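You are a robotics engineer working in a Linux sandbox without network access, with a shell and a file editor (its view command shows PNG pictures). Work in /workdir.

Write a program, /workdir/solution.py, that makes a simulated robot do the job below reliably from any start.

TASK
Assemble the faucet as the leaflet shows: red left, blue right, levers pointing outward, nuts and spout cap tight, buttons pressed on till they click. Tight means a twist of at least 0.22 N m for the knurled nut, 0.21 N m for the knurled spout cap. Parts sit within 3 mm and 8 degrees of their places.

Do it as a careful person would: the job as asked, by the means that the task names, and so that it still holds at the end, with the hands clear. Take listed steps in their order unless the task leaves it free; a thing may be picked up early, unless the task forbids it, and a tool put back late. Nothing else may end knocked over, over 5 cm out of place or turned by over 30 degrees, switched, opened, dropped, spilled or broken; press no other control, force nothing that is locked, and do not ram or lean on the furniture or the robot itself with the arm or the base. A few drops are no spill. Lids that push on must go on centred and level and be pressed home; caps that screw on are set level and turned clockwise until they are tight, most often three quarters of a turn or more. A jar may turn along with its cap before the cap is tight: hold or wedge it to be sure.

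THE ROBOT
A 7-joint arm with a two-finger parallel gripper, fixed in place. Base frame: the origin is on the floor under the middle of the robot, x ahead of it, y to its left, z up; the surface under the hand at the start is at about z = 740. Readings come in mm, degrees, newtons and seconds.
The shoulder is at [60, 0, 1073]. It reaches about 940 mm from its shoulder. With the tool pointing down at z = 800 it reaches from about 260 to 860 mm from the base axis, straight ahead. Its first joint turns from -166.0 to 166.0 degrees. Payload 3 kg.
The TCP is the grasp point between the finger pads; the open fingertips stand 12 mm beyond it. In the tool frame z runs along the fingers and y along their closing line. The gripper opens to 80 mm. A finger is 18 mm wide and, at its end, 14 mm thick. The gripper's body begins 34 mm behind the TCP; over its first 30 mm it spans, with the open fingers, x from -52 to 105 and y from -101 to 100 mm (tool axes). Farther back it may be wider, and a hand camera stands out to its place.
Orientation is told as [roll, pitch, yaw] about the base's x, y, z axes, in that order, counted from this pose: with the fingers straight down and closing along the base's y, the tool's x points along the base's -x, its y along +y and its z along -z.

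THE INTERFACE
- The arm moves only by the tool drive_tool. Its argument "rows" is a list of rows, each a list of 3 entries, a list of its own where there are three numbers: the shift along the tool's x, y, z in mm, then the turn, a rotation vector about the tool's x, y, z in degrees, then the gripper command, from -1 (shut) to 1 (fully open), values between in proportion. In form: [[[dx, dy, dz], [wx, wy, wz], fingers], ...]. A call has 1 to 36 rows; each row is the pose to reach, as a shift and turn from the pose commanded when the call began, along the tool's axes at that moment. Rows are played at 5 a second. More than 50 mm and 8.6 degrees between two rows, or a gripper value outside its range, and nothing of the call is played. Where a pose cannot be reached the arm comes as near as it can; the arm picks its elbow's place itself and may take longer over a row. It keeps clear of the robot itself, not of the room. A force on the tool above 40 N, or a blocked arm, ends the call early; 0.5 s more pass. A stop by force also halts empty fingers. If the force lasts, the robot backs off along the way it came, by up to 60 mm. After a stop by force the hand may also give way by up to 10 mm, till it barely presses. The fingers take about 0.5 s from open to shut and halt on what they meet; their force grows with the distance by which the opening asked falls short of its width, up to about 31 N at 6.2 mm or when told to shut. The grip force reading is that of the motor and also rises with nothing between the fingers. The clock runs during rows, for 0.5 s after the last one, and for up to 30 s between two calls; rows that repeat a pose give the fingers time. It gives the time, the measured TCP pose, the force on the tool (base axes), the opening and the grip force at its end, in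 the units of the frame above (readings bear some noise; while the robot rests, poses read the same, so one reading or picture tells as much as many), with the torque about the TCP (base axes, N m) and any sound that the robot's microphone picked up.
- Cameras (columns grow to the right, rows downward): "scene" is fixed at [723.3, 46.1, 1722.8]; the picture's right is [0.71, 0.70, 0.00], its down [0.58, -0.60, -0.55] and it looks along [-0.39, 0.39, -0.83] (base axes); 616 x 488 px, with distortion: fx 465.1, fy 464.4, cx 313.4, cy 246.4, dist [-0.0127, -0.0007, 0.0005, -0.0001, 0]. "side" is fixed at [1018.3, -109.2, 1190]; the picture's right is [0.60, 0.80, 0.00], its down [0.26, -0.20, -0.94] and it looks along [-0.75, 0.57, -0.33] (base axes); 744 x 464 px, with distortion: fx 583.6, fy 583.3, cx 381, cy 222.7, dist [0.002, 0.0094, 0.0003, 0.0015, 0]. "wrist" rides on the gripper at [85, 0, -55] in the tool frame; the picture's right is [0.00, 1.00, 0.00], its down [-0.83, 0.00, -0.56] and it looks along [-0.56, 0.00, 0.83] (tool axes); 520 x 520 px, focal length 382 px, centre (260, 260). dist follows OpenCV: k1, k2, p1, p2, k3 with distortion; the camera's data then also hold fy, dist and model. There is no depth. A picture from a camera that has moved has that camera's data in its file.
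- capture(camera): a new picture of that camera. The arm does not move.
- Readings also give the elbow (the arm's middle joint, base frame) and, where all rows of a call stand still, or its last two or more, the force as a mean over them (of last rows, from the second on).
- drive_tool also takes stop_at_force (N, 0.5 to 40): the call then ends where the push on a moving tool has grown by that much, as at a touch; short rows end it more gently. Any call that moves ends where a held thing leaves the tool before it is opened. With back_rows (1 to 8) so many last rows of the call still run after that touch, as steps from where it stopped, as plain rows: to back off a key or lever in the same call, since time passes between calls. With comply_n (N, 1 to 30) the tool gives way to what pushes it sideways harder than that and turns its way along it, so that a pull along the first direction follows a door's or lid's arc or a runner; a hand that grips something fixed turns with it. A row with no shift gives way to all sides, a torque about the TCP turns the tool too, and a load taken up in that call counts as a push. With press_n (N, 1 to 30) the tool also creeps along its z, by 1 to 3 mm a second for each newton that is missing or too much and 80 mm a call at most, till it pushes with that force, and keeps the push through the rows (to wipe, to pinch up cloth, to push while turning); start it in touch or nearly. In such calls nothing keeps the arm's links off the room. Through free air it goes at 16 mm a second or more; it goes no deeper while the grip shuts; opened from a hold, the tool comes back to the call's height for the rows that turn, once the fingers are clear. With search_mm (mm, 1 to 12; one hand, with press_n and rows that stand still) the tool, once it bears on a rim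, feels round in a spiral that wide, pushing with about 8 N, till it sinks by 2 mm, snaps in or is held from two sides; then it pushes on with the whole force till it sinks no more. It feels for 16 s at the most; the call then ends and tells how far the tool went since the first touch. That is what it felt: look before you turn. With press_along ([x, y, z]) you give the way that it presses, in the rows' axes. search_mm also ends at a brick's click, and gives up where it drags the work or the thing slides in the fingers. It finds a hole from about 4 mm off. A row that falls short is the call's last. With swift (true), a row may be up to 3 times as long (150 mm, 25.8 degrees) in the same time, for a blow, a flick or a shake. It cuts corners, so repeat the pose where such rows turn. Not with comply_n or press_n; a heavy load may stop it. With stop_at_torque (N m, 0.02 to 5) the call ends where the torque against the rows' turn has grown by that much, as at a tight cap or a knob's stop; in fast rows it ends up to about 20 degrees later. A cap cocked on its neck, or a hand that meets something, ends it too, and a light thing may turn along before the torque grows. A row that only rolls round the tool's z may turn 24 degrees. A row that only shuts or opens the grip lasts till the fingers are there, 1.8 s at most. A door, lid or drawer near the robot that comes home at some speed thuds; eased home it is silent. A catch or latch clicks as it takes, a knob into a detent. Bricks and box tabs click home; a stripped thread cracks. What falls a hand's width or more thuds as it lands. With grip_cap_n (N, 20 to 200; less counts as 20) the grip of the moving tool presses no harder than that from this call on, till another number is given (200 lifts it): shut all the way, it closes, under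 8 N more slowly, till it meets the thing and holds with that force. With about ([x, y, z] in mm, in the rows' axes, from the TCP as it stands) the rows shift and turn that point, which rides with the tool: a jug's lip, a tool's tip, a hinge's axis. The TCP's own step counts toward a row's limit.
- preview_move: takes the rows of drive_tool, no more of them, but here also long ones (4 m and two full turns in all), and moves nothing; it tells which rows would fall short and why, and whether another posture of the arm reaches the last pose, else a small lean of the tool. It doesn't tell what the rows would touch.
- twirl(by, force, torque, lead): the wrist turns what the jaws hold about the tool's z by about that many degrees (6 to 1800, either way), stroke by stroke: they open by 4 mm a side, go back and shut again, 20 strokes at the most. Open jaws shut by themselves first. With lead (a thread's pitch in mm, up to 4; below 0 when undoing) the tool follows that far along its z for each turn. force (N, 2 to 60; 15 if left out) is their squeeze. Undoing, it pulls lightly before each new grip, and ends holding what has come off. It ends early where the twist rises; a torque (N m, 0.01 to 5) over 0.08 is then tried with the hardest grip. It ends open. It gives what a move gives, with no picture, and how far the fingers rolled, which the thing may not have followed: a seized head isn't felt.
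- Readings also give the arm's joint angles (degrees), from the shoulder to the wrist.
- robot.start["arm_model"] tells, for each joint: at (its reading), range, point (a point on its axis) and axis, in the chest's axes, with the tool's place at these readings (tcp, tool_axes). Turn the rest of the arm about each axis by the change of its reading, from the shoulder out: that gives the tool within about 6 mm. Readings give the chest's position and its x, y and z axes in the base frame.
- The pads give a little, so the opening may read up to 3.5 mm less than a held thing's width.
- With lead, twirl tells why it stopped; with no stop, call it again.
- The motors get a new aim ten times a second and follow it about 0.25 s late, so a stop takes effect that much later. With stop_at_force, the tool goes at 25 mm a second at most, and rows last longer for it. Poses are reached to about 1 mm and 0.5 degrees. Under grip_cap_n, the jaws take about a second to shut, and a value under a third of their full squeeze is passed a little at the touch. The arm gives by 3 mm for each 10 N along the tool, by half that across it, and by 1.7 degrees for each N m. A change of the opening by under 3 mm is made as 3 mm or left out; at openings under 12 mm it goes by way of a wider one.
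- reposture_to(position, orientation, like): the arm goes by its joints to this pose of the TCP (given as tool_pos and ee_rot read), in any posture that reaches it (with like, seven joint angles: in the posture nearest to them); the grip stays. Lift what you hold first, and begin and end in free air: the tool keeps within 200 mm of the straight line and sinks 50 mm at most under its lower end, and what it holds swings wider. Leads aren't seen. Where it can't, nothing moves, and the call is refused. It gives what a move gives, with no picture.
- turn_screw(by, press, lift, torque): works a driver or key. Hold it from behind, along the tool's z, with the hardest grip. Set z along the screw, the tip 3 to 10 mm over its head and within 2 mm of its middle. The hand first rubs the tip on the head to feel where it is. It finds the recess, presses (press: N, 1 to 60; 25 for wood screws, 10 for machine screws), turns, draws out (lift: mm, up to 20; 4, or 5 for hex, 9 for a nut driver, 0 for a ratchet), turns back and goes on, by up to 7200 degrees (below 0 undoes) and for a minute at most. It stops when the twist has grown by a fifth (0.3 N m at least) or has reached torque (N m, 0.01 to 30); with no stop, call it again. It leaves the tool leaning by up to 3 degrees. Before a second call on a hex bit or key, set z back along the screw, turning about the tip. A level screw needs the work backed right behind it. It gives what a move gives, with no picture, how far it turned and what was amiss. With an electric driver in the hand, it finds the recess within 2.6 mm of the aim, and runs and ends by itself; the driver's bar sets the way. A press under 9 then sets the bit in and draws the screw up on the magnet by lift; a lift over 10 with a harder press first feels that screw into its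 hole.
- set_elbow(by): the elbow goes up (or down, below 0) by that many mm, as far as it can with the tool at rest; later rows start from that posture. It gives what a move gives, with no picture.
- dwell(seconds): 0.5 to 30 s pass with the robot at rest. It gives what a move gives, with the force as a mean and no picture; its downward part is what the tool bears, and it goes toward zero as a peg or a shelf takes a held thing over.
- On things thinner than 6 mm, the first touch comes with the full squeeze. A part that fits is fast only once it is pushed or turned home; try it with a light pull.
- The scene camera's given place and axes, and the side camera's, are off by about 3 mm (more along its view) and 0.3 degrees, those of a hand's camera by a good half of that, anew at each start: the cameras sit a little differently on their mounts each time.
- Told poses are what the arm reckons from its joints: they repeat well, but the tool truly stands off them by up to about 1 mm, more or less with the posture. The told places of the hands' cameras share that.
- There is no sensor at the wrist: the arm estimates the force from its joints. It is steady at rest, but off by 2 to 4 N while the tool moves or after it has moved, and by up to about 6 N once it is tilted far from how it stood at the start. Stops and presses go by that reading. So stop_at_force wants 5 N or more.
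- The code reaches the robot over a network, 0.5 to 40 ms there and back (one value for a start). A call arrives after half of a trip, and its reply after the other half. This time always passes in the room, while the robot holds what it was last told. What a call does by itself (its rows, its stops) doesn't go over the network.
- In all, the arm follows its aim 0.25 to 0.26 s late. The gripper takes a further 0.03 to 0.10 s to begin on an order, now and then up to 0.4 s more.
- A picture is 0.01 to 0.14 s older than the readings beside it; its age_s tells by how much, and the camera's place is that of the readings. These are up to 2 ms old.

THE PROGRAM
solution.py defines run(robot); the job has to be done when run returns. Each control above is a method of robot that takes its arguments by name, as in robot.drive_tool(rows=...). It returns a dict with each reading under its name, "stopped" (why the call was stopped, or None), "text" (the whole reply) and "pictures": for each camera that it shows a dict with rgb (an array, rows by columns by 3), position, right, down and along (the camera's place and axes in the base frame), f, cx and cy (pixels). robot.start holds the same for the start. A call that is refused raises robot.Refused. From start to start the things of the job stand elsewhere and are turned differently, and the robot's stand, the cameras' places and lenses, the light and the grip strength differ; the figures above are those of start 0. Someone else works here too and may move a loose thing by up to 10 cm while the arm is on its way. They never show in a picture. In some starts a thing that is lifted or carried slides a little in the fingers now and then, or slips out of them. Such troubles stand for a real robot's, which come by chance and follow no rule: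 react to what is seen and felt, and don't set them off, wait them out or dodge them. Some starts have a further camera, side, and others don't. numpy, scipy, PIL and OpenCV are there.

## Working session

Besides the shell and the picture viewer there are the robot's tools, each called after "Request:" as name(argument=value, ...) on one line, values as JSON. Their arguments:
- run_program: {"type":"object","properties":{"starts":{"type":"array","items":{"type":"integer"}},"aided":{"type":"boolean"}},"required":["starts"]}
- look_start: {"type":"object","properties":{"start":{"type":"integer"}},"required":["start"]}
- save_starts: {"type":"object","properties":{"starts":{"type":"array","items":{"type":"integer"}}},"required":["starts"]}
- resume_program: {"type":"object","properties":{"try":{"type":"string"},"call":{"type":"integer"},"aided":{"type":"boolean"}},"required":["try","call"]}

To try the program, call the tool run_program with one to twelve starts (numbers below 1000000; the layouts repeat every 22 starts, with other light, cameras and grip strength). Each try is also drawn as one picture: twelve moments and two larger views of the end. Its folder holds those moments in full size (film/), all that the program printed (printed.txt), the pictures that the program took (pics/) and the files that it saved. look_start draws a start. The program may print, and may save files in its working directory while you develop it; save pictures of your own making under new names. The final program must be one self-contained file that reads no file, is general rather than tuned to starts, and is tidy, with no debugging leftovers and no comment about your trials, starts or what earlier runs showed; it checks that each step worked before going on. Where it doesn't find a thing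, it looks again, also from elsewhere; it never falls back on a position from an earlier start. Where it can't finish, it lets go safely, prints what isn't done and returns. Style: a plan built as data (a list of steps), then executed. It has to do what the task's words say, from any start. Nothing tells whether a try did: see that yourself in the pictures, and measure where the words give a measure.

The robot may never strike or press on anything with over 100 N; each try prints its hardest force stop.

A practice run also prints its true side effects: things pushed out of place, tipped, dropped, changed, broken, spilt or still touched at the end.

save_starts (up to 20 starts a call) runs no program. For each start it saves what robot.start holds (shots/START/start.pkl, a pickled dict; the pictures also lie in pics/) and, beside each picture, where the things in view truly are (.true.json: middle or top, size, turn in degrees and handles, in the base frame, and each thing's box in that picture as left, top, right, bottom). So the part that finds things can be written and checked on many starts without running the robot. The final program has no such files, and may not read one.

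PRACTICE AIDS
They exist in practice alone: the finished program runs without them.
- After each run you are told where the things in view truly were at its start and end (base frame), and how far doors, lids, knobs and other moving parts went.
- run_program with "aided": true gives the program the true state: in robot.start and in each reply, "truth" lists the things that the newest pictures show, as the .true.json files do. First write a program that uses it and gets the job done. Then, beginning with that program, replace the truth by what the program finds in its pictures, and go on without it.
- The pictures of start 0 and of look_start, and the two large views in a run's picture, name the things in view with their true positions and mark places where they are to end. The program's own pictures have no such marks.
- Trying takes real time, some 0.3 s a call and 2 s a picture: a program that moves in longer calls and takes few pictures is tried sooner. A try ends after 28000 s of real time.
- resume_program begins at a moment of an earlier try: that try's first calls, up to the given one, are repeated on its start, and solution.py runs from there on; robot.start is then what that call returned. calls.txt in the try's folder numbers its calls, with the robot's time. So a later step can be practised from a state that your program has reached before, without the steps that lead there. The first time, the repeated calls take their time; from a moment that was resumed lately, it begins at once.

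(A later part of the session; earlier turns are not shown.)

```bash
cd /workdir; cat src/a_base.py src/b_hand.py src/c_view.py src/d_shapes.py
```

```text
"""Assembles the vanity faucet in the order of its leaflet.

Lengths are in mm, angles in degrees. A pose is a 4 x 4 matrix in the base frame. The deck's frame
has its origin at the foot of the middle shank, x towards the blue valve, y towards the leaflet. A
part's frame has its origin in the middle of its underside, z along its bore, and x along its lever,
keys or tube.
"""
from collections import namedtuple
from functools import cached_property, lru_cache

import cv2
import numpy as np
from scipy.ndimage import maximum_filter1d
from scipy.spatial import ConvexHull
from scipy.spatial.transform import Rotation

UP = np.array([0.0, 0.0, 1.0])
TABLE_Z = 740.0
DECK_HEIGHT = 72.0
VALVE_X = 102.0


class Trouble(Exception):
    """One attempt at a step went wrong."""


# ------------------------------------------------------------------------------------ geometry

def unit(v):
    v = np.asarray(v, float)
    return v / (np.linalg.norm(v, axis=-1, keepdims=True) + 1e-12)


def ramp(value, low, high):
    return np.clip((value - low) / (high - low), 0, 1)


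def wrap(angle, middle=0.0):
    return (angle - middle + 180.0) % 360.0 - 180.0 + middle


def bearing(v):
    return np.degrees(np.arctan2(v[1], v[0]))


def towards(angle):
    return np.array([np.cos(np.radians(angle)), np.sin(np.radians(angle)), 0.0])


def frame(origin=(0, 0, 0), yaw=0.0, pitch=0.0, roll=0.0):
    pose = np.eye(4)
    pose[:3, :3] = Rotation.from_euler("ZYX", [yaw, pitch, roll], degrees=True).as_matrix()
    pose[:3, 3] = origin
    return pose


FINGERS_DOWN = np.diag([-1.0, 1.0, -1.0, 1.0])


def tool_frame(origin, yaw, pitch=0.0, roll=0.0):
    """With a pitch above zero the hand leans towards its yaw and the camera rises over the TCP."""
    return frame(origin, yaw, pitch, roll) @ FINGERS_DOWN


def tool_angles(pose):
    return Rotation.from_matrix((pose @ FINGERS_DOWN)[:3, :3]).as_euler("ZYX", degrees=True)


def inverse(pose):
    result = np.eye(4)
    result[:3, :3] = pose[:3, :3].T
    result[:3, 3] = -pose[:3, :3].T @ pose[:3, 3]
    return result


def carry(pose, points):
    return np.asarray(points, float) @ pose[:3, :3].T + pose[:3, 3]


def shifted(pose, shift):
    result = pose.copy()
    result[:3, 3] += shift
    return result


def turned(pose, rotvec, about):
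    motion = np.eye(4)
    motion[:3, :3] = Rotation.from_rotvec(rotvec, degrees=True).as_matrix()
    motion[:3, 3] = about - motion[:3, :3] @ about
    return motion @ pose


def nudged(pose, twist):
    motion = np.eye(4)
    motion[:3, :3] = Rotation.from_rotvec(twist[3:], degrees=True).as_matrix()
    motion[:3, 3] = twist[:3]
    return pose @ motion


def difference(start, end):
    """Shift and rotation vector from one pose to another, in the axes of the first."""
    step = inverse(start) @ end
    return step[:3, 3], Rotation.from_matrix(step[:3, :3]).as_rotvec(degrees=True)


def tilt_of(pose):
    return np.degrees(np.arccos(np.clip(pose[2, 2], -1, 1)))


def lattice(*axes):
    return np.stack(np.meshgrid(*axes, indexing="ij"), -1).reshape(-1, len(axes)).astype(float)


def span(half, step):
    count = int(half // step)
    return np.arange(-count, count + 1) * float(step)
# ------------------------------------------------------------------------------- hand and arm

CAMERA_MOUNT = np.array([[0.0, -0.82708, -0.56208, 85.0],
                         [1.0, 0.0, 0.0, 0.0],
                         [0.0, -0.56208, 0.82708, -55.0],
                         [0.0, 0.0, 0.0, 1.0]])
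CAMERA_SLANT = 34.2
FINGER_TIP = 12.0
PALM = 34.5
BODY_BOXES = [((-21, 21), (-96, 96), (-42, -PALM)), ((-27, 27), (-102, 102), (-62, -42)),
              ((-33, 33), (-104, 104), (-104, -62)), ((-53, -30), (-19, 19), (-86, -43)),
              ((72, 115), (-17, 17), (-90, -48)), ((30, 80), (-8, 8), (-104, -68)),
              ((-52, 52), (-52, 52), (-240, -104))]


def finger_boxes(opening):
    """Each box is its ranges along the tool's x, y and z."""
    half = opening / 2
    boxes = [((-9, 9), (half, half + 14.5), (-7, FINGER_TIP)),
             ((-10, 10), (half + 7, half + 21), (-17, -7)),
             ((-11, 11), (half + 10, half + 27), (-PALM, -17))]
    return boxes + [(x, (-y[1], -y[0]), z) for x, y, z in boxes]


def box_skin(boxes, step):
    skins = []
    for box in boxes:
        points = lattice(*[np.linspace(a, b, int(np.ceil((b - a) / step)) + 1) for a, b in box])
        low, high = np.array(box, float).T
        skins.append(points[((points == low) | (points == high)).any(1)])
    return np.vstack(skins)


BODY_SKIN = np.vstack([box_skin(BODY_BOXES[:1], 7), box_skin(BODY_BOXES[1:-1], 11),
                       box_skin(BODY_BOXES[-1:], 26)])
LINK_SKIN = 55 * np.vstack([-UP, *[np.cos(dip) * towards(angle) - np.sin(dip) * UP
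                                   for dip in (0, np.pi / 4) for angle in range(0, 360, 45)]])
UPPER_ARM, FOREARM, FOREARM_KINK, WRIST_OFFSET, HAND_LENGTH = 326.6, 392.8, 12.1, 88.0, 207.0

MAST = np.array([-160.0, 170.0])
FELL_SHORT = "it fell short of its aim"

Posture = namedtuple("Posture", "wrist forearm hinge stretch roll bend twist")


@lru_cache(maxsize=None)
def finger_skin(opening, step=5.0):
    return box_skin(finger_boxes(opening), step)


def riding(poses, points):
    return points @ poses[:, :3, :3].transpose(0, 2, 1) + poses[:, None, :3, 3]


def posture_for(shoulder, poses):
    """How the arm stands, with its elbow up, at each of the poses."""
    def dot(a, b):
        return (a * b).sum(-1)

    def square_to(v, axis):
        return unit(v - dot(v, axis)[:, None] * axis)

    along = poses[:, :3, 2]
    flange = poses[:, :3, 3] - HAND_LENGTH * along
    offset = square_to(unit((flange - shoulder) * [1, 1, 0]) + 0.3 * UP, along)
    for _ in range(6):
        wrist = flange - WRIST_OFFSET * offset
        stretch, line = np.linalg.norm(wrist - shoulder, axis=1), unit(wrist - shoulder)
        cosine = (stretch ** 2 + FOREARM ** 2 - UPPER_ARM ** 2) / (2 * stretch * FOREARM)
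        dip = np.arccos(np.clip(cosine, -1, 1))[:, None] + np.radians(FOREARM_KINK)
        forearm = np.cos(dip) * line - np.sin(dip) * square_to(UP, line)
        offset = square_to(forearm, along)
    hinge = unit(np.cross(forearm, along))
    roll = np.arccos(np.clip(dot(hinge, unit(np.cross(UP, line))), -1, 1))
    bend = np.arccos(np.clip(dot(forearm, along), -1, 1))
    twist = np.arctan2(dot(offset, poses[:, :3, 1]), -dot(offset, poses[:, :3, 0]))
    return Posture(wrist, forearm, hinge, stretch, np.degrees(roll), np.degrees(bend),
                   wrap(np.degrees(twist), -45))


def line_between(start, end, step, turn=7.5):
    shift, rotvec = difference(start, end)
    count = max(1, int(np.ceil(np.linalg.norm(shift) / step)), int(np.ceil(np.linalg.norm(rotvec) / turn)))
    return [nudged(start, np.append(shift, rotvec) * k / count) for k in range(1, count + 1)]


class Arm:
    """The robot's controls, in poses of the base frame."""

    def __init__(self, robot):
        self.robot, self.reading = robot, robot.start
        self.shoulder = np.add(robot.start["chest position"], robot.start["arm_model"]["point"][1])
        self.mount, self.heard = CAMERA_MOUNT, ""
        self.fingers = min(self.opening / 40 - 1, 1.0)

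    @property
    def pose(self):
        roll, pitch, yaw = self.reading["ee_rot"]
        return tool_frame(self.reading["tool_pos"], yaw, pitch, roll)

    @property
    def opening(self):
        return self.reading["opening"]

    def strain(self, poses):
        """0 where the arm is at ease, 1 or more at the end of its reach or of a joint's range."""
        arm = posture_for(self.shoulder, poses)
        return (np.maximum((arm.stretch - 620) / 94, 0) ** 4 + np.maximum(arm.stretch - 714, 0) / 5
                + np.maximum((330 - arm.stretch) / 90, 0) ** 2
                + np.maximum((40 - arm.bend) / 28, 0) ** 2 + np.maximum((arm.roll - 50) / 60, 0) ** 2
                + np.maximum((abs(arm.twist + 45) - 115) / 42, 0) ** 2
                + np.maximum((290 - np.linalg.norm(arm.wrist[:, :2] - MAST, axis=1)) / 110, 0) ** 2)

    def link_points(self, poses):
        """Points on the undersides of balls that cover the wrist and the forearm."""
        arm = posture_for(self.shoulder, poses)
        return np.concatenate([(arm.wrist + side * arm.hinge - back * arm.forearm)[:, None] + LINK_SKIN
                               for back, sides in ((0, 80), (60, 70), (120, 45), (180, 20), (240, 10))
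                               for side in (-sides, 0, sides)], 1)

    def rows(self, path):
        here = self.pose
        return [[*(part.tolist() for part in difference(here, pose)), self.fingers] for pose in path]

    def drive(self, path, **options):
        self.reading = self.robot.drive_tool(rows=self.rows(path), **options)
        self.heard += str(self.reading.get("heard") or "")
        return self.reading["stopped"]

    def can_follow(self, path):
        picked = np.unique(np.linspace(0, len(path) - 1, 36).round().astype(int))
        try:
            return "would fall short" not in self.robot.preview_move(rows=self.rows([path[k] for k in picked]))
        except self.robot.Refused:
            return False

    def follow(self, waypoints, step=45.0, turn=7.5, **options):
        """Goes through the waypoints. Tells why it was stopped, or None."""
        path = [self.pose]
        for waypoint in waypoints:
            path += line_between(path[-1], waypoint, step, turn)
        for first in range(1, len(path), 22):
            shift, rotvec = difference(self.pose, path[first - 1])
            if np.linalg.norm(shift) > 4.5 or np.linalg.norm(rotvec) > 1.0 + 7.5 - turn:
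                return FELL_SHORT
            if self.drive(path[first:first + 22], **options):
                return self.reading["stopped"]
        shift, rotvec = difference(self.pose, path[-1])
        return FELL_SHORT if np.linalg.norm(shift) > 5 or np.linalg.norm(rotvec) > 2.5 else None

    def settle(self, pose, within=0.5):
        for _ in range(4):
            shift, rotvec = difference(self.pose, pose)
            if np.linalg.norm(shift) < within and np.linalg.norm(rotvec) < 0.6:
                return
            self.follow([pose, pose])

    def reposture(self, pose, like):
        yaw, pitch, roll = tool_angles(pose)
        try:
            self.reading = self.robot.reposture_to(position=pose[:3, 3].tolist(), orientation=[roll, pitch, yaw],
                                                   like=like)
        except self.robot.Refused:
            return FELL_SHORT
        return self.reading["stopped"]

    def open(self, opening):
        self.fingers = float(np.clip(opening / 40 - 1, -1, 1))
        self.drive([self.pose] * 3)

    def photograph(self):
        self.reading = self.robot.dwell(seconds=0.5)
        picture = self.robot.capture(camera="wrist")["pictures"]["wrist"]
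        return View(picture, self.pose, self.mount, self.opening)

    def fixed_view(self):
        return View(self.robot.capture(camera="scene")["pictures"]["scene"])

    def push(self, force, path=None, **options):
        """Presses straight down."""
        return self.drive(path or [self.pose] * 8, press_n=force, press_along=(-self.pose[2, :3]).tolist(), **options)

    def twirl(self, **options):
        self.reading = self.robot.twirl(**options)
        self.fingers = min(self.opening / 40 - 1, 1.0)
        return self.reading["stopped"]
# ------------------------------------------------------------------------------------ pictures

def sample(image, uv):
    """Bilinear look-up at pixel positions of any shape."""
    flat = uv.reshape(-1, 2).astype(np.float32)
    flat = np.vstack([flat, np.zeros((-len(flat) % 1024, 2), np.float32)]).reshape(-1, 1024, 2)
    values = cv2.remap(image, flat, None, cv2.INTER_LINEAR).reshape((-1,) + image.shape[2:])
    return values[:uv.size // 2].reshape(uv.shape[:-1] + image.shape[2:])


def edge_field(image, softness=0.035):
    """Direction of the edge at each pixel as a doubled-angle vector, of length 1 at a clear edge."""
    gx = cv2.Sobel(image, cv2.CV_32F, 1, 0, scale=1 / 8)
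    gy = cv2.Sobel(image, cv2.CV_32F, 0, 1, scale=1 / 8)
    xx, yy, xy = (gx * gx).mean(-1), (gy * gy).mean(-1), (gx * gy).mean(-1)
    return np.dstack([xx - yy, 2 * xy]) / (xx + yy + softness ** 2)[..., None]


class View:
    """A picture and the place it was taken from."""

    def __init__(self, picture, tool=None, mount=None, opening=80.0):
        self.picture, self.rgb = picture, np.asarray(picture["rgb"], np.uint8)
        self.focal = np.array([picture["f"], picture.get("fy", picture["f"])])
        self.centre = np.array([picture["cx"], picture["cy"]])
        self.tool, self.opening, self.covers = tool, opening, []
        if tool is None:
            self.pose = np.eye(4)
            self.pose[:3] = np.array([picture[k] for k in ("right", "down", "along", "position")]).T
        else:
            self.pose = tool @ mount

    @property
    def eye(self):
        return self.pose[:3, 3]

    def without(self, covers):
        """The same view, blind wherever one of these convex sets of points shows."""
        view = View(self.picture, self.tool, self.tool is not None and inverse(self.tool) @ self.pose, self.opening)
        view.covers = list(covers)
        return view

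    def project(self, points):
        local = (points - self.eye) @ self.pose[:3, :3]
        return self.centre + self.focal * local[..., :2] / np.maximum(local[..., 2:], 1.0)

    def pixels(self, points):
        return np.clip(self.project(points), -3e4, 3e4).round().astype(np.int32)

    def on_plane(self, uv, z):
        flat = (np.asarray(uv, float) - self.centre) / self.focal
        ray = np.concatenate([flat, np.ones(flat.shape[:-1] + (1,))], -1) @ self.pose[:3, :3].T
        return self.eye + ray * (z - self.eye[2]) / np.minimum(ray[..., 2:], -1e-3)

    def pixel_size(self, point):
        return max((point - self.eye) @ self.pose[:3, 2], 1.0) / self.focal[0]

    def shows(self, points):
        return sample(self.unhidden, self.project(points)) > 0.99

    @cached_property
    def unhidden(self):
        """1 where the picture shows the room, 0 on the fingers and at its border."""
        mask = np.zeros(self.rgb.shape[:2], np.uint8)
        mask[3:-3, 3:-3] = 1
        fingers = [] if self.tool is None else finger_boxes(self.opening)
        for corners in [carry(self.tool, lattice(*box)) for box in fingers] + self.covers:
            cv2.fillConvexPoly(mask, cv2.convexHull(self.pixels(corners)), 0)
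        return cv2.erode(mask, np.ones((5, 5), np.uint8)).astype(np.float32)

    @cached_property
    def smooth(self):
        return cv2.GaussianBlur(self.rgb.astype(np.float32), (0, 0), 0.7)

    def masked(self, layers):
        """The layers where the room shows, and as a last layer where that is."""
        return np.dstack([layers, np.ones_like(self.unhidden)]) * self.unhidden[..., None]

    @cached_property
    def edges(self):
        return self.masked(edge_field(np.log(self.smooth + 20)))

    @cached_property
    def edges_by_roughness(self):
        return [self.edges, *[cv2.GaussianBlur(self.edges, (0, 0), blur) for blur in (1.0, 2.2)]]

    @cached_property
    def strong_edges(self):
        """Near 1 at edges that are much stronger than wood grain."""
        return np.linalg.norm(edge_field(np.log(self.smooth + 20), 0.08), axis=-1) * self.unhidden

    @cached_property
    def busy(self):
        return cv2.blur(self.strong_edges, (21, 21))

    @cached_property
    def colours(self):
        """How much each pixel looks like each material, from 0 to 1."""
        red, green, blue = np.moveaxis(np.log(self.smooth + 8), -1, 0)
        warm, yellow = red - green, green - blue
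        maps = {"red": ramp(warm - yellow, 0.35, 0.65) * ramp(warm, 0.5, 0.7),
                "blue": ramp(blue - red, 0.35, 0.65),
                "brass": ramp(yellow - warm, 0.15, 0.35) * ramp(yellow, 0.35, 0.55),
                "pale": ramp(-abs(red - blue), -0.5, -0.3) * ramp(self.smooth.min(-1), 60, 100)}
        return {name: self.masked(layer) for name, layer in maps.items()}

    def blobs(self, colour, smallest=3):
        """Middles and areas, in pixels, of the patches of one colour."""
        mask = (self.colours[colour][..., 0] > 0.5).astype(np.uint8)
        _, _, stats, middles = cv2.connectedComponentsWithStats(mask)
        keep = stats[1:, cv2.CC_STAT_AREA] >= smallest
        return middles[1:][keep], stats[1:, cv2.CC_STAT_AREA][keep]


# -------------------------------------------------------------------------------------- shapes

def circle(radius, z, x=0.0, y=0.0):
    angles = np.radians(np.arange(0, 361, 10))
    return np.column_stack([x + radius * np.cos(angles), y + radius * np.sin(angles), 0 * angles + z])


def rectangle(x, y, z):
    return lattice(x, y, [z])[[0, 1, 3, 2, 0]]


def square(width, z):
    return rectangle((-width / 2, width / 2), (-width / 2, width / 2), z)


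def spread(line, step):
    """Evenly spaced points on a polyline, and its direction at each."""
    legs = np.diff(line, axis=0)
    marks = np.append(0, np.cumsum(np.linalg.norm(legs, axis=1)))
    count = max(int(marks[-1] / step), 4)
    wanted = (np.arange(count) + 0.5) * marks[-1] / count
    leg = np.searchsorted(marks, wanted) - 1
    directions = unit(legs[leg])
    return line[leg] + (wanted - marks[leg])[:, None] * directions, directions


class Solid:
    """A convex body, given by its corners."""

    def __init__(self, corners, colour=None):
        self.corners, self.colour = np.asarray(corners, float), colour
        self.low, self.high = self.corners.min(0), self.corners.max(0)
        self.middle = (self.low + self.high) / 2
        self.radius = np.linalg.norm(self.corners - self.middle, axis=1).max()

    @cached_property
    def faces(self):
        return np.unique(ConvexHull(self.corners).equations.round(4), axis=0)

    def distance(self, points):
        return (points @ self.faces[:, :3].T + self.faces[:, 3]).max(-1)

    def tops(self, pose, spots):
        """Height of its top over each spot (x, y), and 0 beside it."""
        normals = self.faces[:, :3] @ pose[:3, :3].T
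        room = normals @ pose[:3, 3] - self.faces[:, 3] - spots @ normals[:, :2].T
        upper = normals[:, 2] > 1e-3
        tops = (room[:, upper] / normals[upper, 2]).min(1)
        return np.where((room - tops[:, None] * normals[:, 2] > -0.5).all(1), tops, 0)

    def hides(self, eye, points):
        rays = unit(points - eye)
        hidden = np.linalg.norm(np.cross(rays, self.middle - eye), axis=1) < self.radius
        if hidden.any():
            offsets = self.faces[:, 3] + 0.3
            first = self.faces[:, :3] @ eye + offsets
            last = points[hidden] @ self.faces[:, :3].T + offsets
            crossing = first / (first - last + 1e-9)
            enters = np.where(first > last, crossing, 0).max(1)
            leaves = np.where(first > last, 1, crossing).min(1)
            hidden[hidden] = enters < leaves
        return hidden

    def outline(self, eye):
        ahead = unit(self.middle - eye)
        across = np.linalg.svd(ahead[None])[2][1:]
        rays = self.corners - eye
        flat = 1000 * rays @ across.T / np.maximum(rays @ ahead, 1.0)[:, None]
        order = cv2.convexHull(flat.astype(np.float32), returnPoints=False)[:, 0]
        return self.corners[np.append(order, order[0])]


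def lathed(profile, colour=None, at=(0, 0)):
    return Solid(np.vstack([circle(radius, z, *at) for radius, z in profile]), colour)


def block(x, y, z, colour=None):
    return Solid(lattice(x, y, z), colour)


def pipe(start, end, colour=None):
    """A cone between two balls (x, z, radius) in the part's middle plane."""
    ball = np.vstack([circle(np.cos(a), np.sin(a))[:-1:2] for a in np.radians(span(90, 22.5))])
    ends = [np.array([x, 0, z]) + radius * ball[:, [0, 2, 1]] for x, z, radius in (start, end)]
    return Solid(np.vstack(ends), colour)


Sketch = namedtuple("Sketch", "points tangents weight paints")


class Shape:
    """Convex solids, and lines on their faces that show as edges. underside: radii of circles there."""

    def __init__(self, solids, lines=(), outlined=True, underside=()):
        self.solids, self.lines, self.outlined = list(solids), list(lines), outlined
        self.underside = [circle(radius, 0) for radius in underside]
        self.corners = np.vstack([solid.corners for solid in self.solids])
        self.middle = (self.corners.min(0) + self.corners.max(0)) / 2
        self.radius = np.linalg.norm(self.corners - self.middle, axis=1).max()

    @cached_property
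    def core(self):
        """Those of its solids that stand on its axis."""
        solids = [solid for solid in self.solids if abs(solid.middle[:2]).max() < 0.1]
        lines = [line for line in self.lines if len(line) > 5 and abs(line[:-1, :2].mean(0)).max() < 0.1]
        return Shape(solids, lines, underside=[line[0, 0] for line in self.underside])

    def hides(self, pose, eye, points, but=None):
        eye, points = carry(inverse(pose), eye), carry(inverse(pose), points)
        hidden = np.zeros(len(points), bool)
        if (np.linalg.norm(np.cross(unit(points - eye), self.middle - eye), axis=1) < self.radius).any():
            for solid in self.solids:
                if solid is not but:
                    hidden |= solid.hides(eye, points)
        return hidden

    def sketch(self, pose, view, step, others=()):
        """The edges and coloured spots that a view should show; others are things in the way."""
        def in_sight(points, but=None):
            hidden = self.hides(pose, view.eye, points, but)
            for other in others:
                hidden |= other.shape.hides(other.pose, view.eye, points)
            return ~hidden

        eye = carry(inverse(pose), view.eye)
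        outlines = [spread(solid.outline(eye), step) for solid in self.solids]
        lines = self.lines + (self.underside if eye[2] < 0 else [])
        edges = [spread(line, step) for line in lines] + (outlines if self.outlined else [])
        points = carry(pose, np.vstack([edge[0] for edge in edges]))
        tangents = np.vstack([edge[1] for edge in edges]) @ pose[:3, :3].T
        own = ~self.hides(pose, view.eye, points)
        seen = in_sight(points)
        paints = []
        for solid, (rim, _) in zip(self.solids, outlines):
            if solid.colour:
                spots = carry(pose, rim[::2] + 0.35 * (solid.middle - rim[::2]))
                paints.append((solid.colour, spots[in_sight(spots, solid)]))
        return Sketch(points[seen], tangents[seen], 1 / max(own.sum(), 1), paints)


def cartridge_shape(colour):
    keys = [block(x, (-2, 2), (19, 23)) for x in ((-15, -9), (9, 15))]
    return Shape([lathed([(10, 0), (10, 30)], colour), lathed([(6.25, 30), (6.25, 52)], "brass"),
                  block((-4, 4), (-4, 4), (52, 72)), lathed([(3, 72), (3, 80)]), *keys],
                 [circle(10, 30), circle(6.25, 52), square(8, 72), circle(3, 80)])


def button_shape(colour):
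    return Shape([lathed([(9.5, 0), (9.5, 9.7), (6.5, 11.2), (2, 12)], colour)], underside=(9.2, 3.3))


SPOUT_TUBE = [(14, 22, 10.2), (38, 30, 10.2), (75, 51, 8.8), (91, 52, 8.5), (101, 45.5, 8.5), (108, 33, 8.5)]
LEVER_HUB = lathed([(13.5, 0), (13.5, 16.7), (12.15, 18)])
SPOUT_HUB = lathed([(18.5, 0), (18.5, 44.6), (17.1, 46)])
SHAPES = {
    "ring": Shape([lathed([(27, 0), (27, 7.6), (25.6, 9)])], [circle(25.6, 9), circle(16.33, 9)],
                  underside=(26.7, 16.8)),
    "nut": Shape([lathed([(20.3, 0), (20.3, 19), (19.2, 20)], "brass")],
                 [circle(19.2, 20), circle(7, 20)], underside=(20, 16.8)),
    "bell": Shape([lathed([(24.3, 0), (24.3, 24), (22.5, 32), (18.5, 40), (12.65, 47)])],
                  [circle(12.65, 47), circle(6.86, 47)], underside=(24, 21.3)),
    "lever": Shape([LEVER_HUB, pipe((14, 11, 3.5), (24, 11, 3.5)), pipe((27, 11, 4.2), (53, 11, 5.5), "pale")],
                   [circle(12.15, 18), square(8.2, 18), square(8.4, 0)], underside=[13.2]),
    "red cartridge": cartridge_shape("red"),
    "blue cartridge": cartridge_shape("blue"),
    "red button": button_shape("red"),
    "blue button": button_shape("blue"),
    "cap": Shape([lathed([(15, 0), (15, 13), (12.5, 16.5), (8, 19), (2, 20)])], underside=(14.7, 6.8)),
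    "rod": Shape([lathed([(2.5, 0), (2.5, 69)]), lathed([(4.5, 69), (7, 74), (7, 83), (4.5, 88)])],
                 [circle(4.5, 88)]),
    "spout": Shape([SPOUT_HUB, lathed([(20.5, 0), (20.5, 4)]), lathed([(7.5, 30.5), (7.5, 40.5)], at=(-35, 0)),
                    *[pipe(a, b) for a, b in zip(SPOUT_TUBE, SPOUT_TUBE[1:])]],
                   [circle(17.1, 46), square(14.5, 46), circle(7.5, 40.5, -35), circle(5, 40.5, -35)],
                   underside=[20.2]),
}
DECK_X, DECK_Y = (-150.2, 150.2), (-45.3, 58.4)
DECK_TOP = rectangle(DECK_X, DECK_Y, 0)
FITTINGS = [*[lathed([(16, 0), (16, 24.2)], "brass", (x, 0)) for x in (-VALVE_X, VALVE_X)],
            lathed([(16, 0), (16, 6.8)]), block((-7, 7), (-7, 7), (7, 52), "brass"), lathed([(5.9, 52), (5.9, 68)])]
DECK_FROM_AFAR = Shape([block(DECK_X, DECK_Y, (-1, 0), "pale"), *FITTINGS], [DECK_TOP], outlined=False)
DOTS = {"red": (-VALVE_X, -36), "blue": (VALVE_X, -36)}
DECK = Shape([block(DECK_X, DECK_Y, (-DECK_HEIGHT, 0)), *FITTINGS,
              *[lathed([(6.25, 0), (6.25, 0.1)], colour, at) for colour, at in DOTS.items()]],
             [DECK_TOP, *[circle(6.25, 0.1, *at) for at in DOTS.values()], circle(5.45, 0, 0, 35), circle(5.9, 67.9),
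              *[circle(radius, z, x) for radius, z in ((15.37, 25.9), (10.53, 24.4)) for x in (-VALVE_X, VALVE_X)]],
             outlined=False)
TRAY = Shape([block((-50, 141), (-25, 99), (0, 6)), block((-14, 14), (-14, 14), (6, 45)),
              block((-50, 54), (43, 89), (6, 18.5)), block((94, 106), (44, 56), (6, 35))],
             [circle(10.5, 18.5, -25.5, 65), circle(10.5, 18.5, 29.5, 65), circle(3.5, 45)])
LEAFLET = Shape([Solid([(x, y, z) for x in (-209, 209) for y, z in ((0, 0), (135, 272), (270, 0))], "pale")],
                [np.array([[-209, 0, 0], [209, 0, 0], [209, 135, 272], [-209, 135, 272], [-209, 0, 0]], float)],
                outlined=False)
SHAPES.update(deck=DECK, tray=TRAY, leaflet=LEAFLET)
```

```bash
cd /workdir; cat src/e_match.py src/e_parts.py src/f_room.py
```

```text
# ------------------------------------------------------------------------------------ matching

def image_normals(view, sketch):
    uv = view.project(sketch.points)
    return uv, unit(view.project(sketch.points + 0.2 * sketch.tangents) - uv)[:, ::-1] * [1, -1]


def marks_of(shape, pose, views, shifts=np.zeros((1, 3)), others=(), rough=0):
    """How well the views show the shape at each shift from the pose, from 0 to 1."""
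    hits, seen = np.zeros((2, len(shifts)))
    painted = {}
    for view in views:
        step = rough * max(shape.radius / 12, 2.0) or max(2 * view.pixel_size(pose[:3, 3]), shape.radius / 50)
        sketch = shape.sketch(pose, view, step, others)
        if len(sketch.points) < 4:
            continue
        across, down = image_normals(view, sketch)[1].T
        expected = np.column_stack([across * across - down * down, 2 * across * down])
        field = sample(view.edges_by_roughness[rough], view.project(sketch.points + shifts[:, None]))
        hits += (field[..., :2] * expected).sum((1, 2)) * sketch.weight
        seen += field[..., 2].sum(1) * sketch.weight
        for colour, spots in sketch.paints:
            if len(spots):
                found = sample(view.colours[colour], view.project(spots + shifts[:, None])).sum(1)
                painted[colour] = painted.get(colour, 0) + found
    marks = np.maximum(hits, 0) / np.maximum(seen, np.clip(0.6 * len(views), 0.6, 1.4))
    for found in painted.values():
        marks *= np.minimum(1.0, 0.15 + 1.7 * (found[:, 0] + 0.3) / (found[:, 1] + 0.6))
    return marks


def sweep(shape, poses, views, shifts, others=(), rough=1):
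    """The best mark and pose among the poses, each tried at all shifts."""
    marks = np.array([marks_of(shape, pose, views, shifts, others, rough) for pose in poses])
    best, shift = np.unravel_index(marks.argmax(), marks.shape)
    return marks.max(), shifted(poses[best], shifts[shift])


def by_mark(found):
    return found[0]


def level_shifts(half, step, heights=(0,)):
    return lattice(span(half, step), span(half, step), heights)


def yawed(pose, angles):
    return [turned(pose, angle * UP, pose[:3, 3]) for angle in angles]


def climb(shape, pose, views, others):
    """Betters a rough pose by small turns and shifts, as long as its mark rises."""
    for angle, step, rough in ((9, 3, 2), (4.5, 1.5, 1), (2.5, 1, 1)):
        turns, shifts, best = np.vstack([np.eye(3), -np.eye(3), [0, 0, 0]]), lattice(*[span(2, 1)] * 3), 0
        for _ in range(6):
            poses = [turned(pose, angle * turn, carry(pose, shape.middle)) for turn in turns]
            mark, pose = sweep(shape, poses, views, step * shifts, others, rough)
            if mark < best + 0.003:
                break
            best = mark
    return pose


def edge_planes(shape, pose, view, reach, others):
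    """Model points, and for each the plane through the eye and the edge found near it.

    The normals are scaled so that distances from the planes come out in pixels."""
    sketch = shape.sketch(pose, view, max(2.5 * view.pixel_size(pose[:3, 3]), shape.radius / 80), others)
    if len(sketch.points) < 4:
        return np.zeros((0, 3)), np.zeros((0, 3)), np.zeros(0), np.zeros(0)
    uv, normals = image_normals(view, sketch)
    offsets = span(reach + 1, 0.5)
    profile = sample(view.smooth, uv[:, None] + offsets[:, None] * normals[:, None])
    slope = np.linalg.norm(profile[:, 2:] - profile[:, :-2], axis=-1) / (profile[:, 1:-1].mean(-1) + 60)
    before, middle, after = slope[:, :-2], slope[:, 1:-1], slope[:, 2:]
    peaks = (middle >= before) & (middle > after)
    merit = peaks * np.minimum(middle, 0.25) * np.exp(-(offsets[2:-2] / reach) ** 2)
    best = np.arange(len(uv)), merit.argmax(1)
    bend = np.minimum(before - 2 * middle + after, -1e-6)
    misses = offsets[2:-2][best[1]] + 0.25 * ((before - after) / bend)[best] * peaks[best]
    weights = np.clip((middle * peaks)[best] / 0.1 - 0.3, 0, 1) * view.shows(sketch.points)
    moved = [view.project(sketch.points + 0.1 * axis) - uv for axis in np.eye(3)]
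    gradients = np.column_stack([10 * (shift * normals).sum(1) for shift in moved])
    return sketch.points, gradients, misses, weights


def twist_rows(points, gradients, pose):
    """Change of each miss with a shift and a turn (degrees) in the axes of the pose."""
    turning = np.radians(np.cross(points - pose[:3, 3], gradients))
    return np.hstack([gradients @ pose[:3, :3], turning @ pose[:3, :3]])


def robust_step(rows, misses, weights, doubt, so_far, reach):
    """One least-squares step that leaves stray edges out and keeps near the first guess."""
    scaled = rows * doubt
    step = np.zeros(len(doubt))
    for _ in range(6):
        trust = weights / (1 + ((misses - scaled @ step) / (0.3 * reach)) ** 2) ** 2
        step = np.linalg.solve(scaled.T @ (trust[:, None] * scaled) + np.eye(len(doubt)),
                               scaled.T @ (trust * misses) - so_far / np.maximum(doubt, 1e-9))
    return step * doubt


def fit(shape, pose, views, doubt, others=(), pivot=None, reaches=(3, 2.5, 2, 1.5, 1.5)):
    """Draws a pose onto the edges. doubt: its spread along and about the axes of the pivot."""
    pivot = pose if pivot is None else pivot
    held = inverse(pivot) @ pose
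    so_far = np.zeros(6)
    for reach in reaches if views else ():
        found = [edge_planes(shape, pivot @ held, view, reach, others) for view in views]
        points, gradients, misses, weights = map(np.concatenate, zip(*found))
        step = robust_step(twist_rows(points, gradients, pivot), misses, weights,
                           np.array(doubt, float), so_far, reach)
        pivot, so_far = nudged(pivot, step), so_far + step
    return pivot @ held


def fit_deck_and_mount(deck, mount, views):
    """The deck's pose and the camera's place on the hand, from views of the deck from all round."""
    doubt = np.array([10, 10, 5, 0.1, 0.1, 3, 3, 3, 3, 0.4, 0.4, 0.4])
    so_far = np.zeros(12)
    for reach in (8, 6, 4, 3, 2, 1.5, 1.5):
        found = []
        for view in views:
            points, gradients, misses, weights = edge_planes(DECK, deck, view, reach, ())
            rows = np.hstack([twist_rows(points, gradients, deck), -twist_rows(points, gradients, view.pose)])
            found.append((rows, misses, weights))
        step = robust_step(*map(np.concatenate, zip(*found)), doubt, so_far, reach)
        deck, mount, so_far = nudged(deck, step[:6]), nudged(mount, step[6:]), so_far + step
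        for view in views:
            view.pose = view.tool @ mount
    return deck, mount
# ------------------------------------------------------------------------------- finding things

COUNTS = {"nut": 2, "ring": 3, "bell": 2, "red cartridge": 1, "blue cartridge": 1, "red button": 1,
          "blue button": 1, "spout": 1, "lever": 2, "cap": 1, "tray": 1, "rod": 1}

# A way for a thing to rest: its poses about the spot where its round core is sought, that core,
# the yaws to try, and the spread of its pose along and about its own axes.
Stance = namedtuple("Stance", "kind poses core yaws doubt")
LEVEL, UPRIGHT, LOOSE = (3, 3, 0.3, 0, 0, 0), (3, 3, 0.3, 0, 0, 6), (3, 3, 3, 4, 4, 4)


def cartridge_stances(colour):
    kind = f"{colour} cartridge"
    standing = Shape(SHAPES[kind].solids[:2], [circle(10, 30), circle(3, 80)])
    body = Shape([lathed([(9, 3), (12, 10), (9, 17)], colour)])
    lying = [frame((-15, 0, 10), pitch=90) @ frame(yaw=90)]
    return [Stance(kind, [frame(), frame(6 * UP)], standing, range(0, 180, 10), (3, 3, 1, 0.5, 0.5, 8)),
            Stance(kind, lying, body, range(0, 360, 6), (3, 0.3, 3, 0.5, 4, 0))]


STANCES = [
    *[Stance(kind, [frame()], SHAPES[kind], [0], LEVEL)
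      for kind in ("ring", "nut", "bell", "cap", "red button", "blue button")],
    Stance("lever", [frame()], Shape([LEVER_HUB], [circle(12.15, 18)]), range(0, 360, 4), UPRIGHT),
    *cartridge_stances("red"), *cartridge_stances("blue"),
    Stance("spout", [frame(top * UP, pitch=pitch) @ frame(-46 * UP) for top, pitch in ((50.5, 18.5), (52, 2))],
           Shape([lathed([(18.5, 49), (17.1, 51)])], [circle(16.8, 51), circle(8.2, 51)]), range(0, 360, 4), LOOSE),
    Stance("tray", [frame((25.5, -65, 0)), frame((-29.5, -65, 0))], Shape([lathed([(10.5, 18.4), (10.5, 18.5)])]),
           range(0, 360, 3), (3, 3, 0, 0, 0, 2)),
    Stance("rod", [frame(6 * UP)], Shape([lathed([(4.5, 75), (7, 80), (7, 89), (4.5, 94)])], [circle(4.5, 94)]),
           [0], (2, 2, 0.5, 1.5, 1.5, 0)),
]
CELL = 36.0
GLIMPSED, FAINT, CLEAR = 0.2, 0.3, 0.45
USUAL, NOVEL = 0.1, 0.08
BASES = ("deck", "tray")


def views_of(point, views, most=4):
    """The views that show the point, the steepest first."""
    showing = [view for view in views if view.shows(point + lattice([-10, 10], [-10, 10], [0])).sum() >= 3]
    return sorted(showing, key=lambda view: unit(point - view.eye)[2])[:most]


def busy_cells(middles, views):
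    """Those of the cells where something stands out from the wood, each with its views."""
    cells = []
    for middle in middles:
        near = views_of(middle, views, 3)
        around = middle + level_shifts(CELL / 2, 9, (10, 45))
        if near and np.median([sample(view.busy, view.project(around)).max() for view in near]) > 0.06:
            cells.append((middle, near))
    return cells


def core_peaks(stance, cells, taken):
    """The best spot for the stance's core in each cell, best first, away from what is known."""
    peaks, relief = [], Relief(taken, 3)
    for middle, views in cells:
        shifts = level_shifts(CELL / 2, 2.0)
        shifts = shifts[relief.depth(middle + shifts + stance.core.middle) < -3]
        if len(shifts):
            peaks.append(sweep(stance.core, [frame(middle)], views, shifts))
    kept = []
    for mark, pose in sorted(peaks, key=by_mark, reverse=True):
        if mark > 0.1 and all(np.linalg.norm(pose[:3, 3] - other[:3, 3]) > 15 for other in kept):
            kept.append(pose)
    return kept


def settle_stance(stance, spot, views, others):
    """The mark and the thing, if its core is at about this spot."""
    shape = SHAPES[stance.kind]
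    views = views_of(spot[:3, 3] + stance.core.middle, views)
    poses = [spot @ frame(yaw=yaw) @ pose for yaw in stance.yaws for pose in stance.poses]
    _, pose = sweep(shape, poses, views[:2] if len(poses) > 50 else views, level_shifts(4.5, 1.5))
    thing = Thing(stance.kind, fit(shape, pose, views, stance.doubt, others), stance.doubt)
    return marks_of(shape, thing.pose, views, others=others)[0], thing


def overlap(first, second):
    def pokes(one, other):
        middles = carry(inverse(other.pose) @ one.pose, [solid.middle for solid in one.shape.solids])
        return any((solid.distance(middles) < 0).any() for solid in other.shape.solids)

    return pokes(first, second) or pokes(second, first)


def search(kind, wanted, cells, views, known):
    """Up to so many things of a kind, each with its mark, that the views show in the cells besides the known ones."""
    taken = [thing for thing in known if "tray" not in (kind, thing.kind) or thing.kind in ("deck", "leaflet")]
    found = []

    def best(least):
        chosen = []
        for mark, thing in sorted(found, key=by_mark, reverse=True):
            if mark >= least and not any(overlap(thing, other) for other in [one for _, one in chosen] + taken):
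                chosen.append((mark, thing))
        return chosen[:wanted]

    for stance in STANCES:
        if stance.kind == kind and len(best(CLEAR)) < wanted:
            for tries, spot in enumerate(core_peaks(stance, cells, taken)[:wanted + 7]):
                found.append(settle_stance(stance, spot, views, known))
                if len(best(CLEAR)) == wanted and (tries > wanted or len(stance.yaws) > 1):
                    break
    return best(FAINT)


def laid_down(kind, attitude):
    """The part so turned, with its middle over the origin and its lowest point on it."""
    shape = SHAPES[kind]
    return shifted(attitude, -np.append(carry(attitude, shape.middle)[:2], carry(attitude, shape.corners)[:, 2].min()))


def rests_of(kind):
    """Poses to let go of the part in, on the table, each with its doubt afterwards. Upright comes first."""
    usual = [(stance.poses[0], stance.doubt) for stance in STANCES if stance.kind == kind != "rod"]
    rolls = [] if len(usual) > 1 else [90] if kind == "rod" else [30, 105]
    return usual + [(laid_down(kind, frame(roll=roll)), None) for roll in rolls]


def attitudes(step):
    """Poses whose axes point all ways."""
    return [frame(yaw=yaw, pitch=pitch) for pitch in range(0, 181, step) for yaw in
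            np.linspace(0, 360, max(round(360 / step * np.sin(np.radians(pitch))), 1), endpoint=False)]


def novelty(view, known, size):
    """How full of strong edges that belong to nothing known a patch of that size round each pixel is."""
    strength = view.strong_edges.copy()
    for thing in known:
        cv2.polylines(strength, [view.pixels(carry(thing.pose, line)) for line in thing.shape.lines], False, 0, 7)
        for solid in thing.shape.solids:
            hull = cv2.convexHull(view.pixels(carry(thing.pose, solid.corners)))
            cv2.polylines(strength, [hull], True, 0, 7)
            if thing.kind not in BASES or solid in FITTINGS:
                cv2.fillConvexPoly(strength, hull, 0)
    return cv2.blur(strength, (round(size / view.pixel_size(view.on_plane(view.centre, TABLE_Z))),) * 2)


def novel_places(size, middles, views, known):
    """Round each middle, the spots just over the table, tray or deck where something new shows; the newest first."""
    ground = Relief([thing for thing in known if thing.kind in BASES], 0)
    maps, places = {view: novelty(view, known, size) for view in views}, []
    for middle in middles:
        spots = middle + lattice(*[span(1.5 * CELL, 3)] * 2, range(4, 135, 5))
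        spots, near = spots[abs(ground.depth(spots) + 24) < 22], views_of(middle, views, 3)
        if len(near) > 1:
            values = np.array([sample(maps[view], view.project(spots)) for view in near])
            hidden = ~np.array([view.shows(spots) for view in near])
            values = np.where(hidden.sum(0) > len(near) - 2, 0, (values + hidden).min(0))
            if values.max() > NOVEL:
                places.append((values.max(), spots[values > 0.55 * values.max()], near))
    return sorted(places, key=by_mark, reverse=True)


def search_tumbled(kind, middles, views, known):
    """Marks and poses for a part that lies anyhow: its round core is sought first, then its spin."""
    shape, core, found = SHAPES[kind], SHAPES[kind].core, []
    spins = range(0, 360, 6) if len(symmetries(kind)) < 3 else [0]
    for _, spots, near in novel_places(1.6 * min(core.radius, 30), middles, views, known)[:6]:
        poses = [shifted(pose, spots.mean(0) - carry(pose, core.middle))
                 for pose in attitudes(10 if core.radius > 40 else 15)]
        guesses = [sweep(core, [pose], near, spots - spots.mean(0), rough=2) for pose in poses]
        tried = []
        for _, pose in sorted(guesses, key=by_mark, reverse=True):
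            if len(tried) < 5 and all(abs(pose[:3, 2] @ other[:3, 2]) < 0.9 for other in tried):
                tried.append(pose)
        for pose in tried:
            pose = climb(core, pose, near, known)
            poses = [turned(pose, flip * pose[:3, 0], carry(pose, core.middle)) for flip in (0, 180)]
            for pose in poses:
                _, pose = sweep(shape, [pose @ frame(yaw=spin) for spin in spins], near, lattice(*[span(3, 3)] * 3), rough=2)
                pose = climb(shape, pose, near, known)
                thing = Thing(kind, fit(shape, pose, near, LOOSE, known, frame(carry(pose, shape.middle))), LOOSE)
                if thing.low[2] > TABLE_Z - 7 and not any(overlap(thing, other) for other in known if other.kind not in BASES):
                    found.append((marks_of(shape, thing.pose, near, others=known)[0], thing))
        if max(map(by_mark, found), default=0) > 0.55:
            break
    return sorted(found, key=by_mark, reverse=True)
# ---------------------------------------------------------------------------------------- room

class Thing:
    """doubt is how loosely its pose is known, along and about its own axes: None once it is lost."""

    def __init__(self, kind, pose, doubt=None):
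        self.kind, self.shape, self.doubt = kind, SHAPES[kind], doubt
        self.seated, self.wound, self.failed_grips = False, 0.0, []
        self.put(pose)

    def put(self, pose):
        self.pose, self.middle = pose, carry(pose, self.shape.middle)
        corners = carry(pose, self.shape.corners)
        self.low, self.high = corners.min(0), corners.max(0)
        self.patches = {}

    def patch(self, margin):
        """Its heights on a millimetre grid, widened by the margin, and the grid's first corner."""
        corner = np.floor(self.low[:2]).astype(int) - margin - 1
        if margin not in self.patches and margin:
            disk = cv2.getStructuringElement(cv2.MORPH_ELLIPSE, (2 * margin + 1,) * 2)
            self.patches[margin] = cv2.dilate(np.pad(self.patch(0)[0], margin), disk)
        elif margin not in self.patches:
            heights = np.zeros(np.ceil(self.high[:2]).astype(int) + 2 - corner, np.float32)
            for solid in self.shape.solids:
                cells = carry(self.pose, solid.corners)[:, :2] - corner
                i, j = lattice(*map(np.arange, cells.min(0).astype(int), cells.max(0) + 1)).astype(int).T
                heights[i, j] = np.maximum(heights[i, j], solid.tops(self.pose, corner + np.column_stack([i, j])))
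            self.patches[0] = heights
        return self.patches[margin], corner


class Relief:
    """How high the things stand, seen from above and widened by a margin."""
    HALF = 1500

    def __init__(self, things, margin, floor=TABLE_Z):
        self.floor = floor
        self.heights = np.zeros((2 * self.HALF,) * 2, np.float32)
        for thing in things:
            patch, (i, j) = thing.patch(margin)
            window = self.heights[i + self.HALF:, j + self.HALF:][:patch.shape[0], :patch.shape[1]]
            np.maximum(window, patch[:window.shape[0], :window.shape[1]], out=window)

    def depth(self, points):
        """How far each point lies under it."""
        cells = np.clip(points[..., :2] + self.HALF + 0.5, 0, 2 * self.HALF - 1).astype(int)
        return np.maximum(self.heights[cells[..., 0], cells[..., 1]], self.floor) - points[..., 2]


@lru_cache(maxsize=16)
def relief_of(placed_things, margin, floor):
    return Relief([thing for thing, _ in placed_things], margin, floor)


def deck_guesses(view):
    """Poses of the deck, best first, that put one of its brass fittings on a brass patch."""
    middles, areas = view.blobs("brass", 5)
    spots = view.on_plane(middles[np.argsort(-areas)], TABLE_Z + DECK_HEIGHT + 13) - 13 * UP
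    guesses = []
    for spot in spots[abs(np.hypot(*spots[:, :2].T) - 600) < 300][:12]:
        poses = [frame(spot, bearing(spot) - 90 + angle) for angle in span(60, 3)]
        shifts = lattice(span(112, 4), span(16, 4), [0])
        guesses.append(max((sweep(DECK_FROM_AFAR, [pose], [view], shifts @ pose[:3, :3].T) for pose in poses),
                           key=by_mark))
    return sorted(guesses, key=by_mark, reverse=True)


def find_leaflet(deck, views):
    shifts = lattice(span(250, 5), span(140, 5), [0]) @ deck[:3, :3].T
    _, pose = sweep(LEAFLET, yawed(deck @ frame((0, 220, -DECK_HEIGHT)), span(24, 2)), views, shifts)
    pose = fit(LEAFLET, pose, views, [5, 5, 0, 0, 0, 2])
    return marks_of(LEAFLET, pose, views)[0], pose
```

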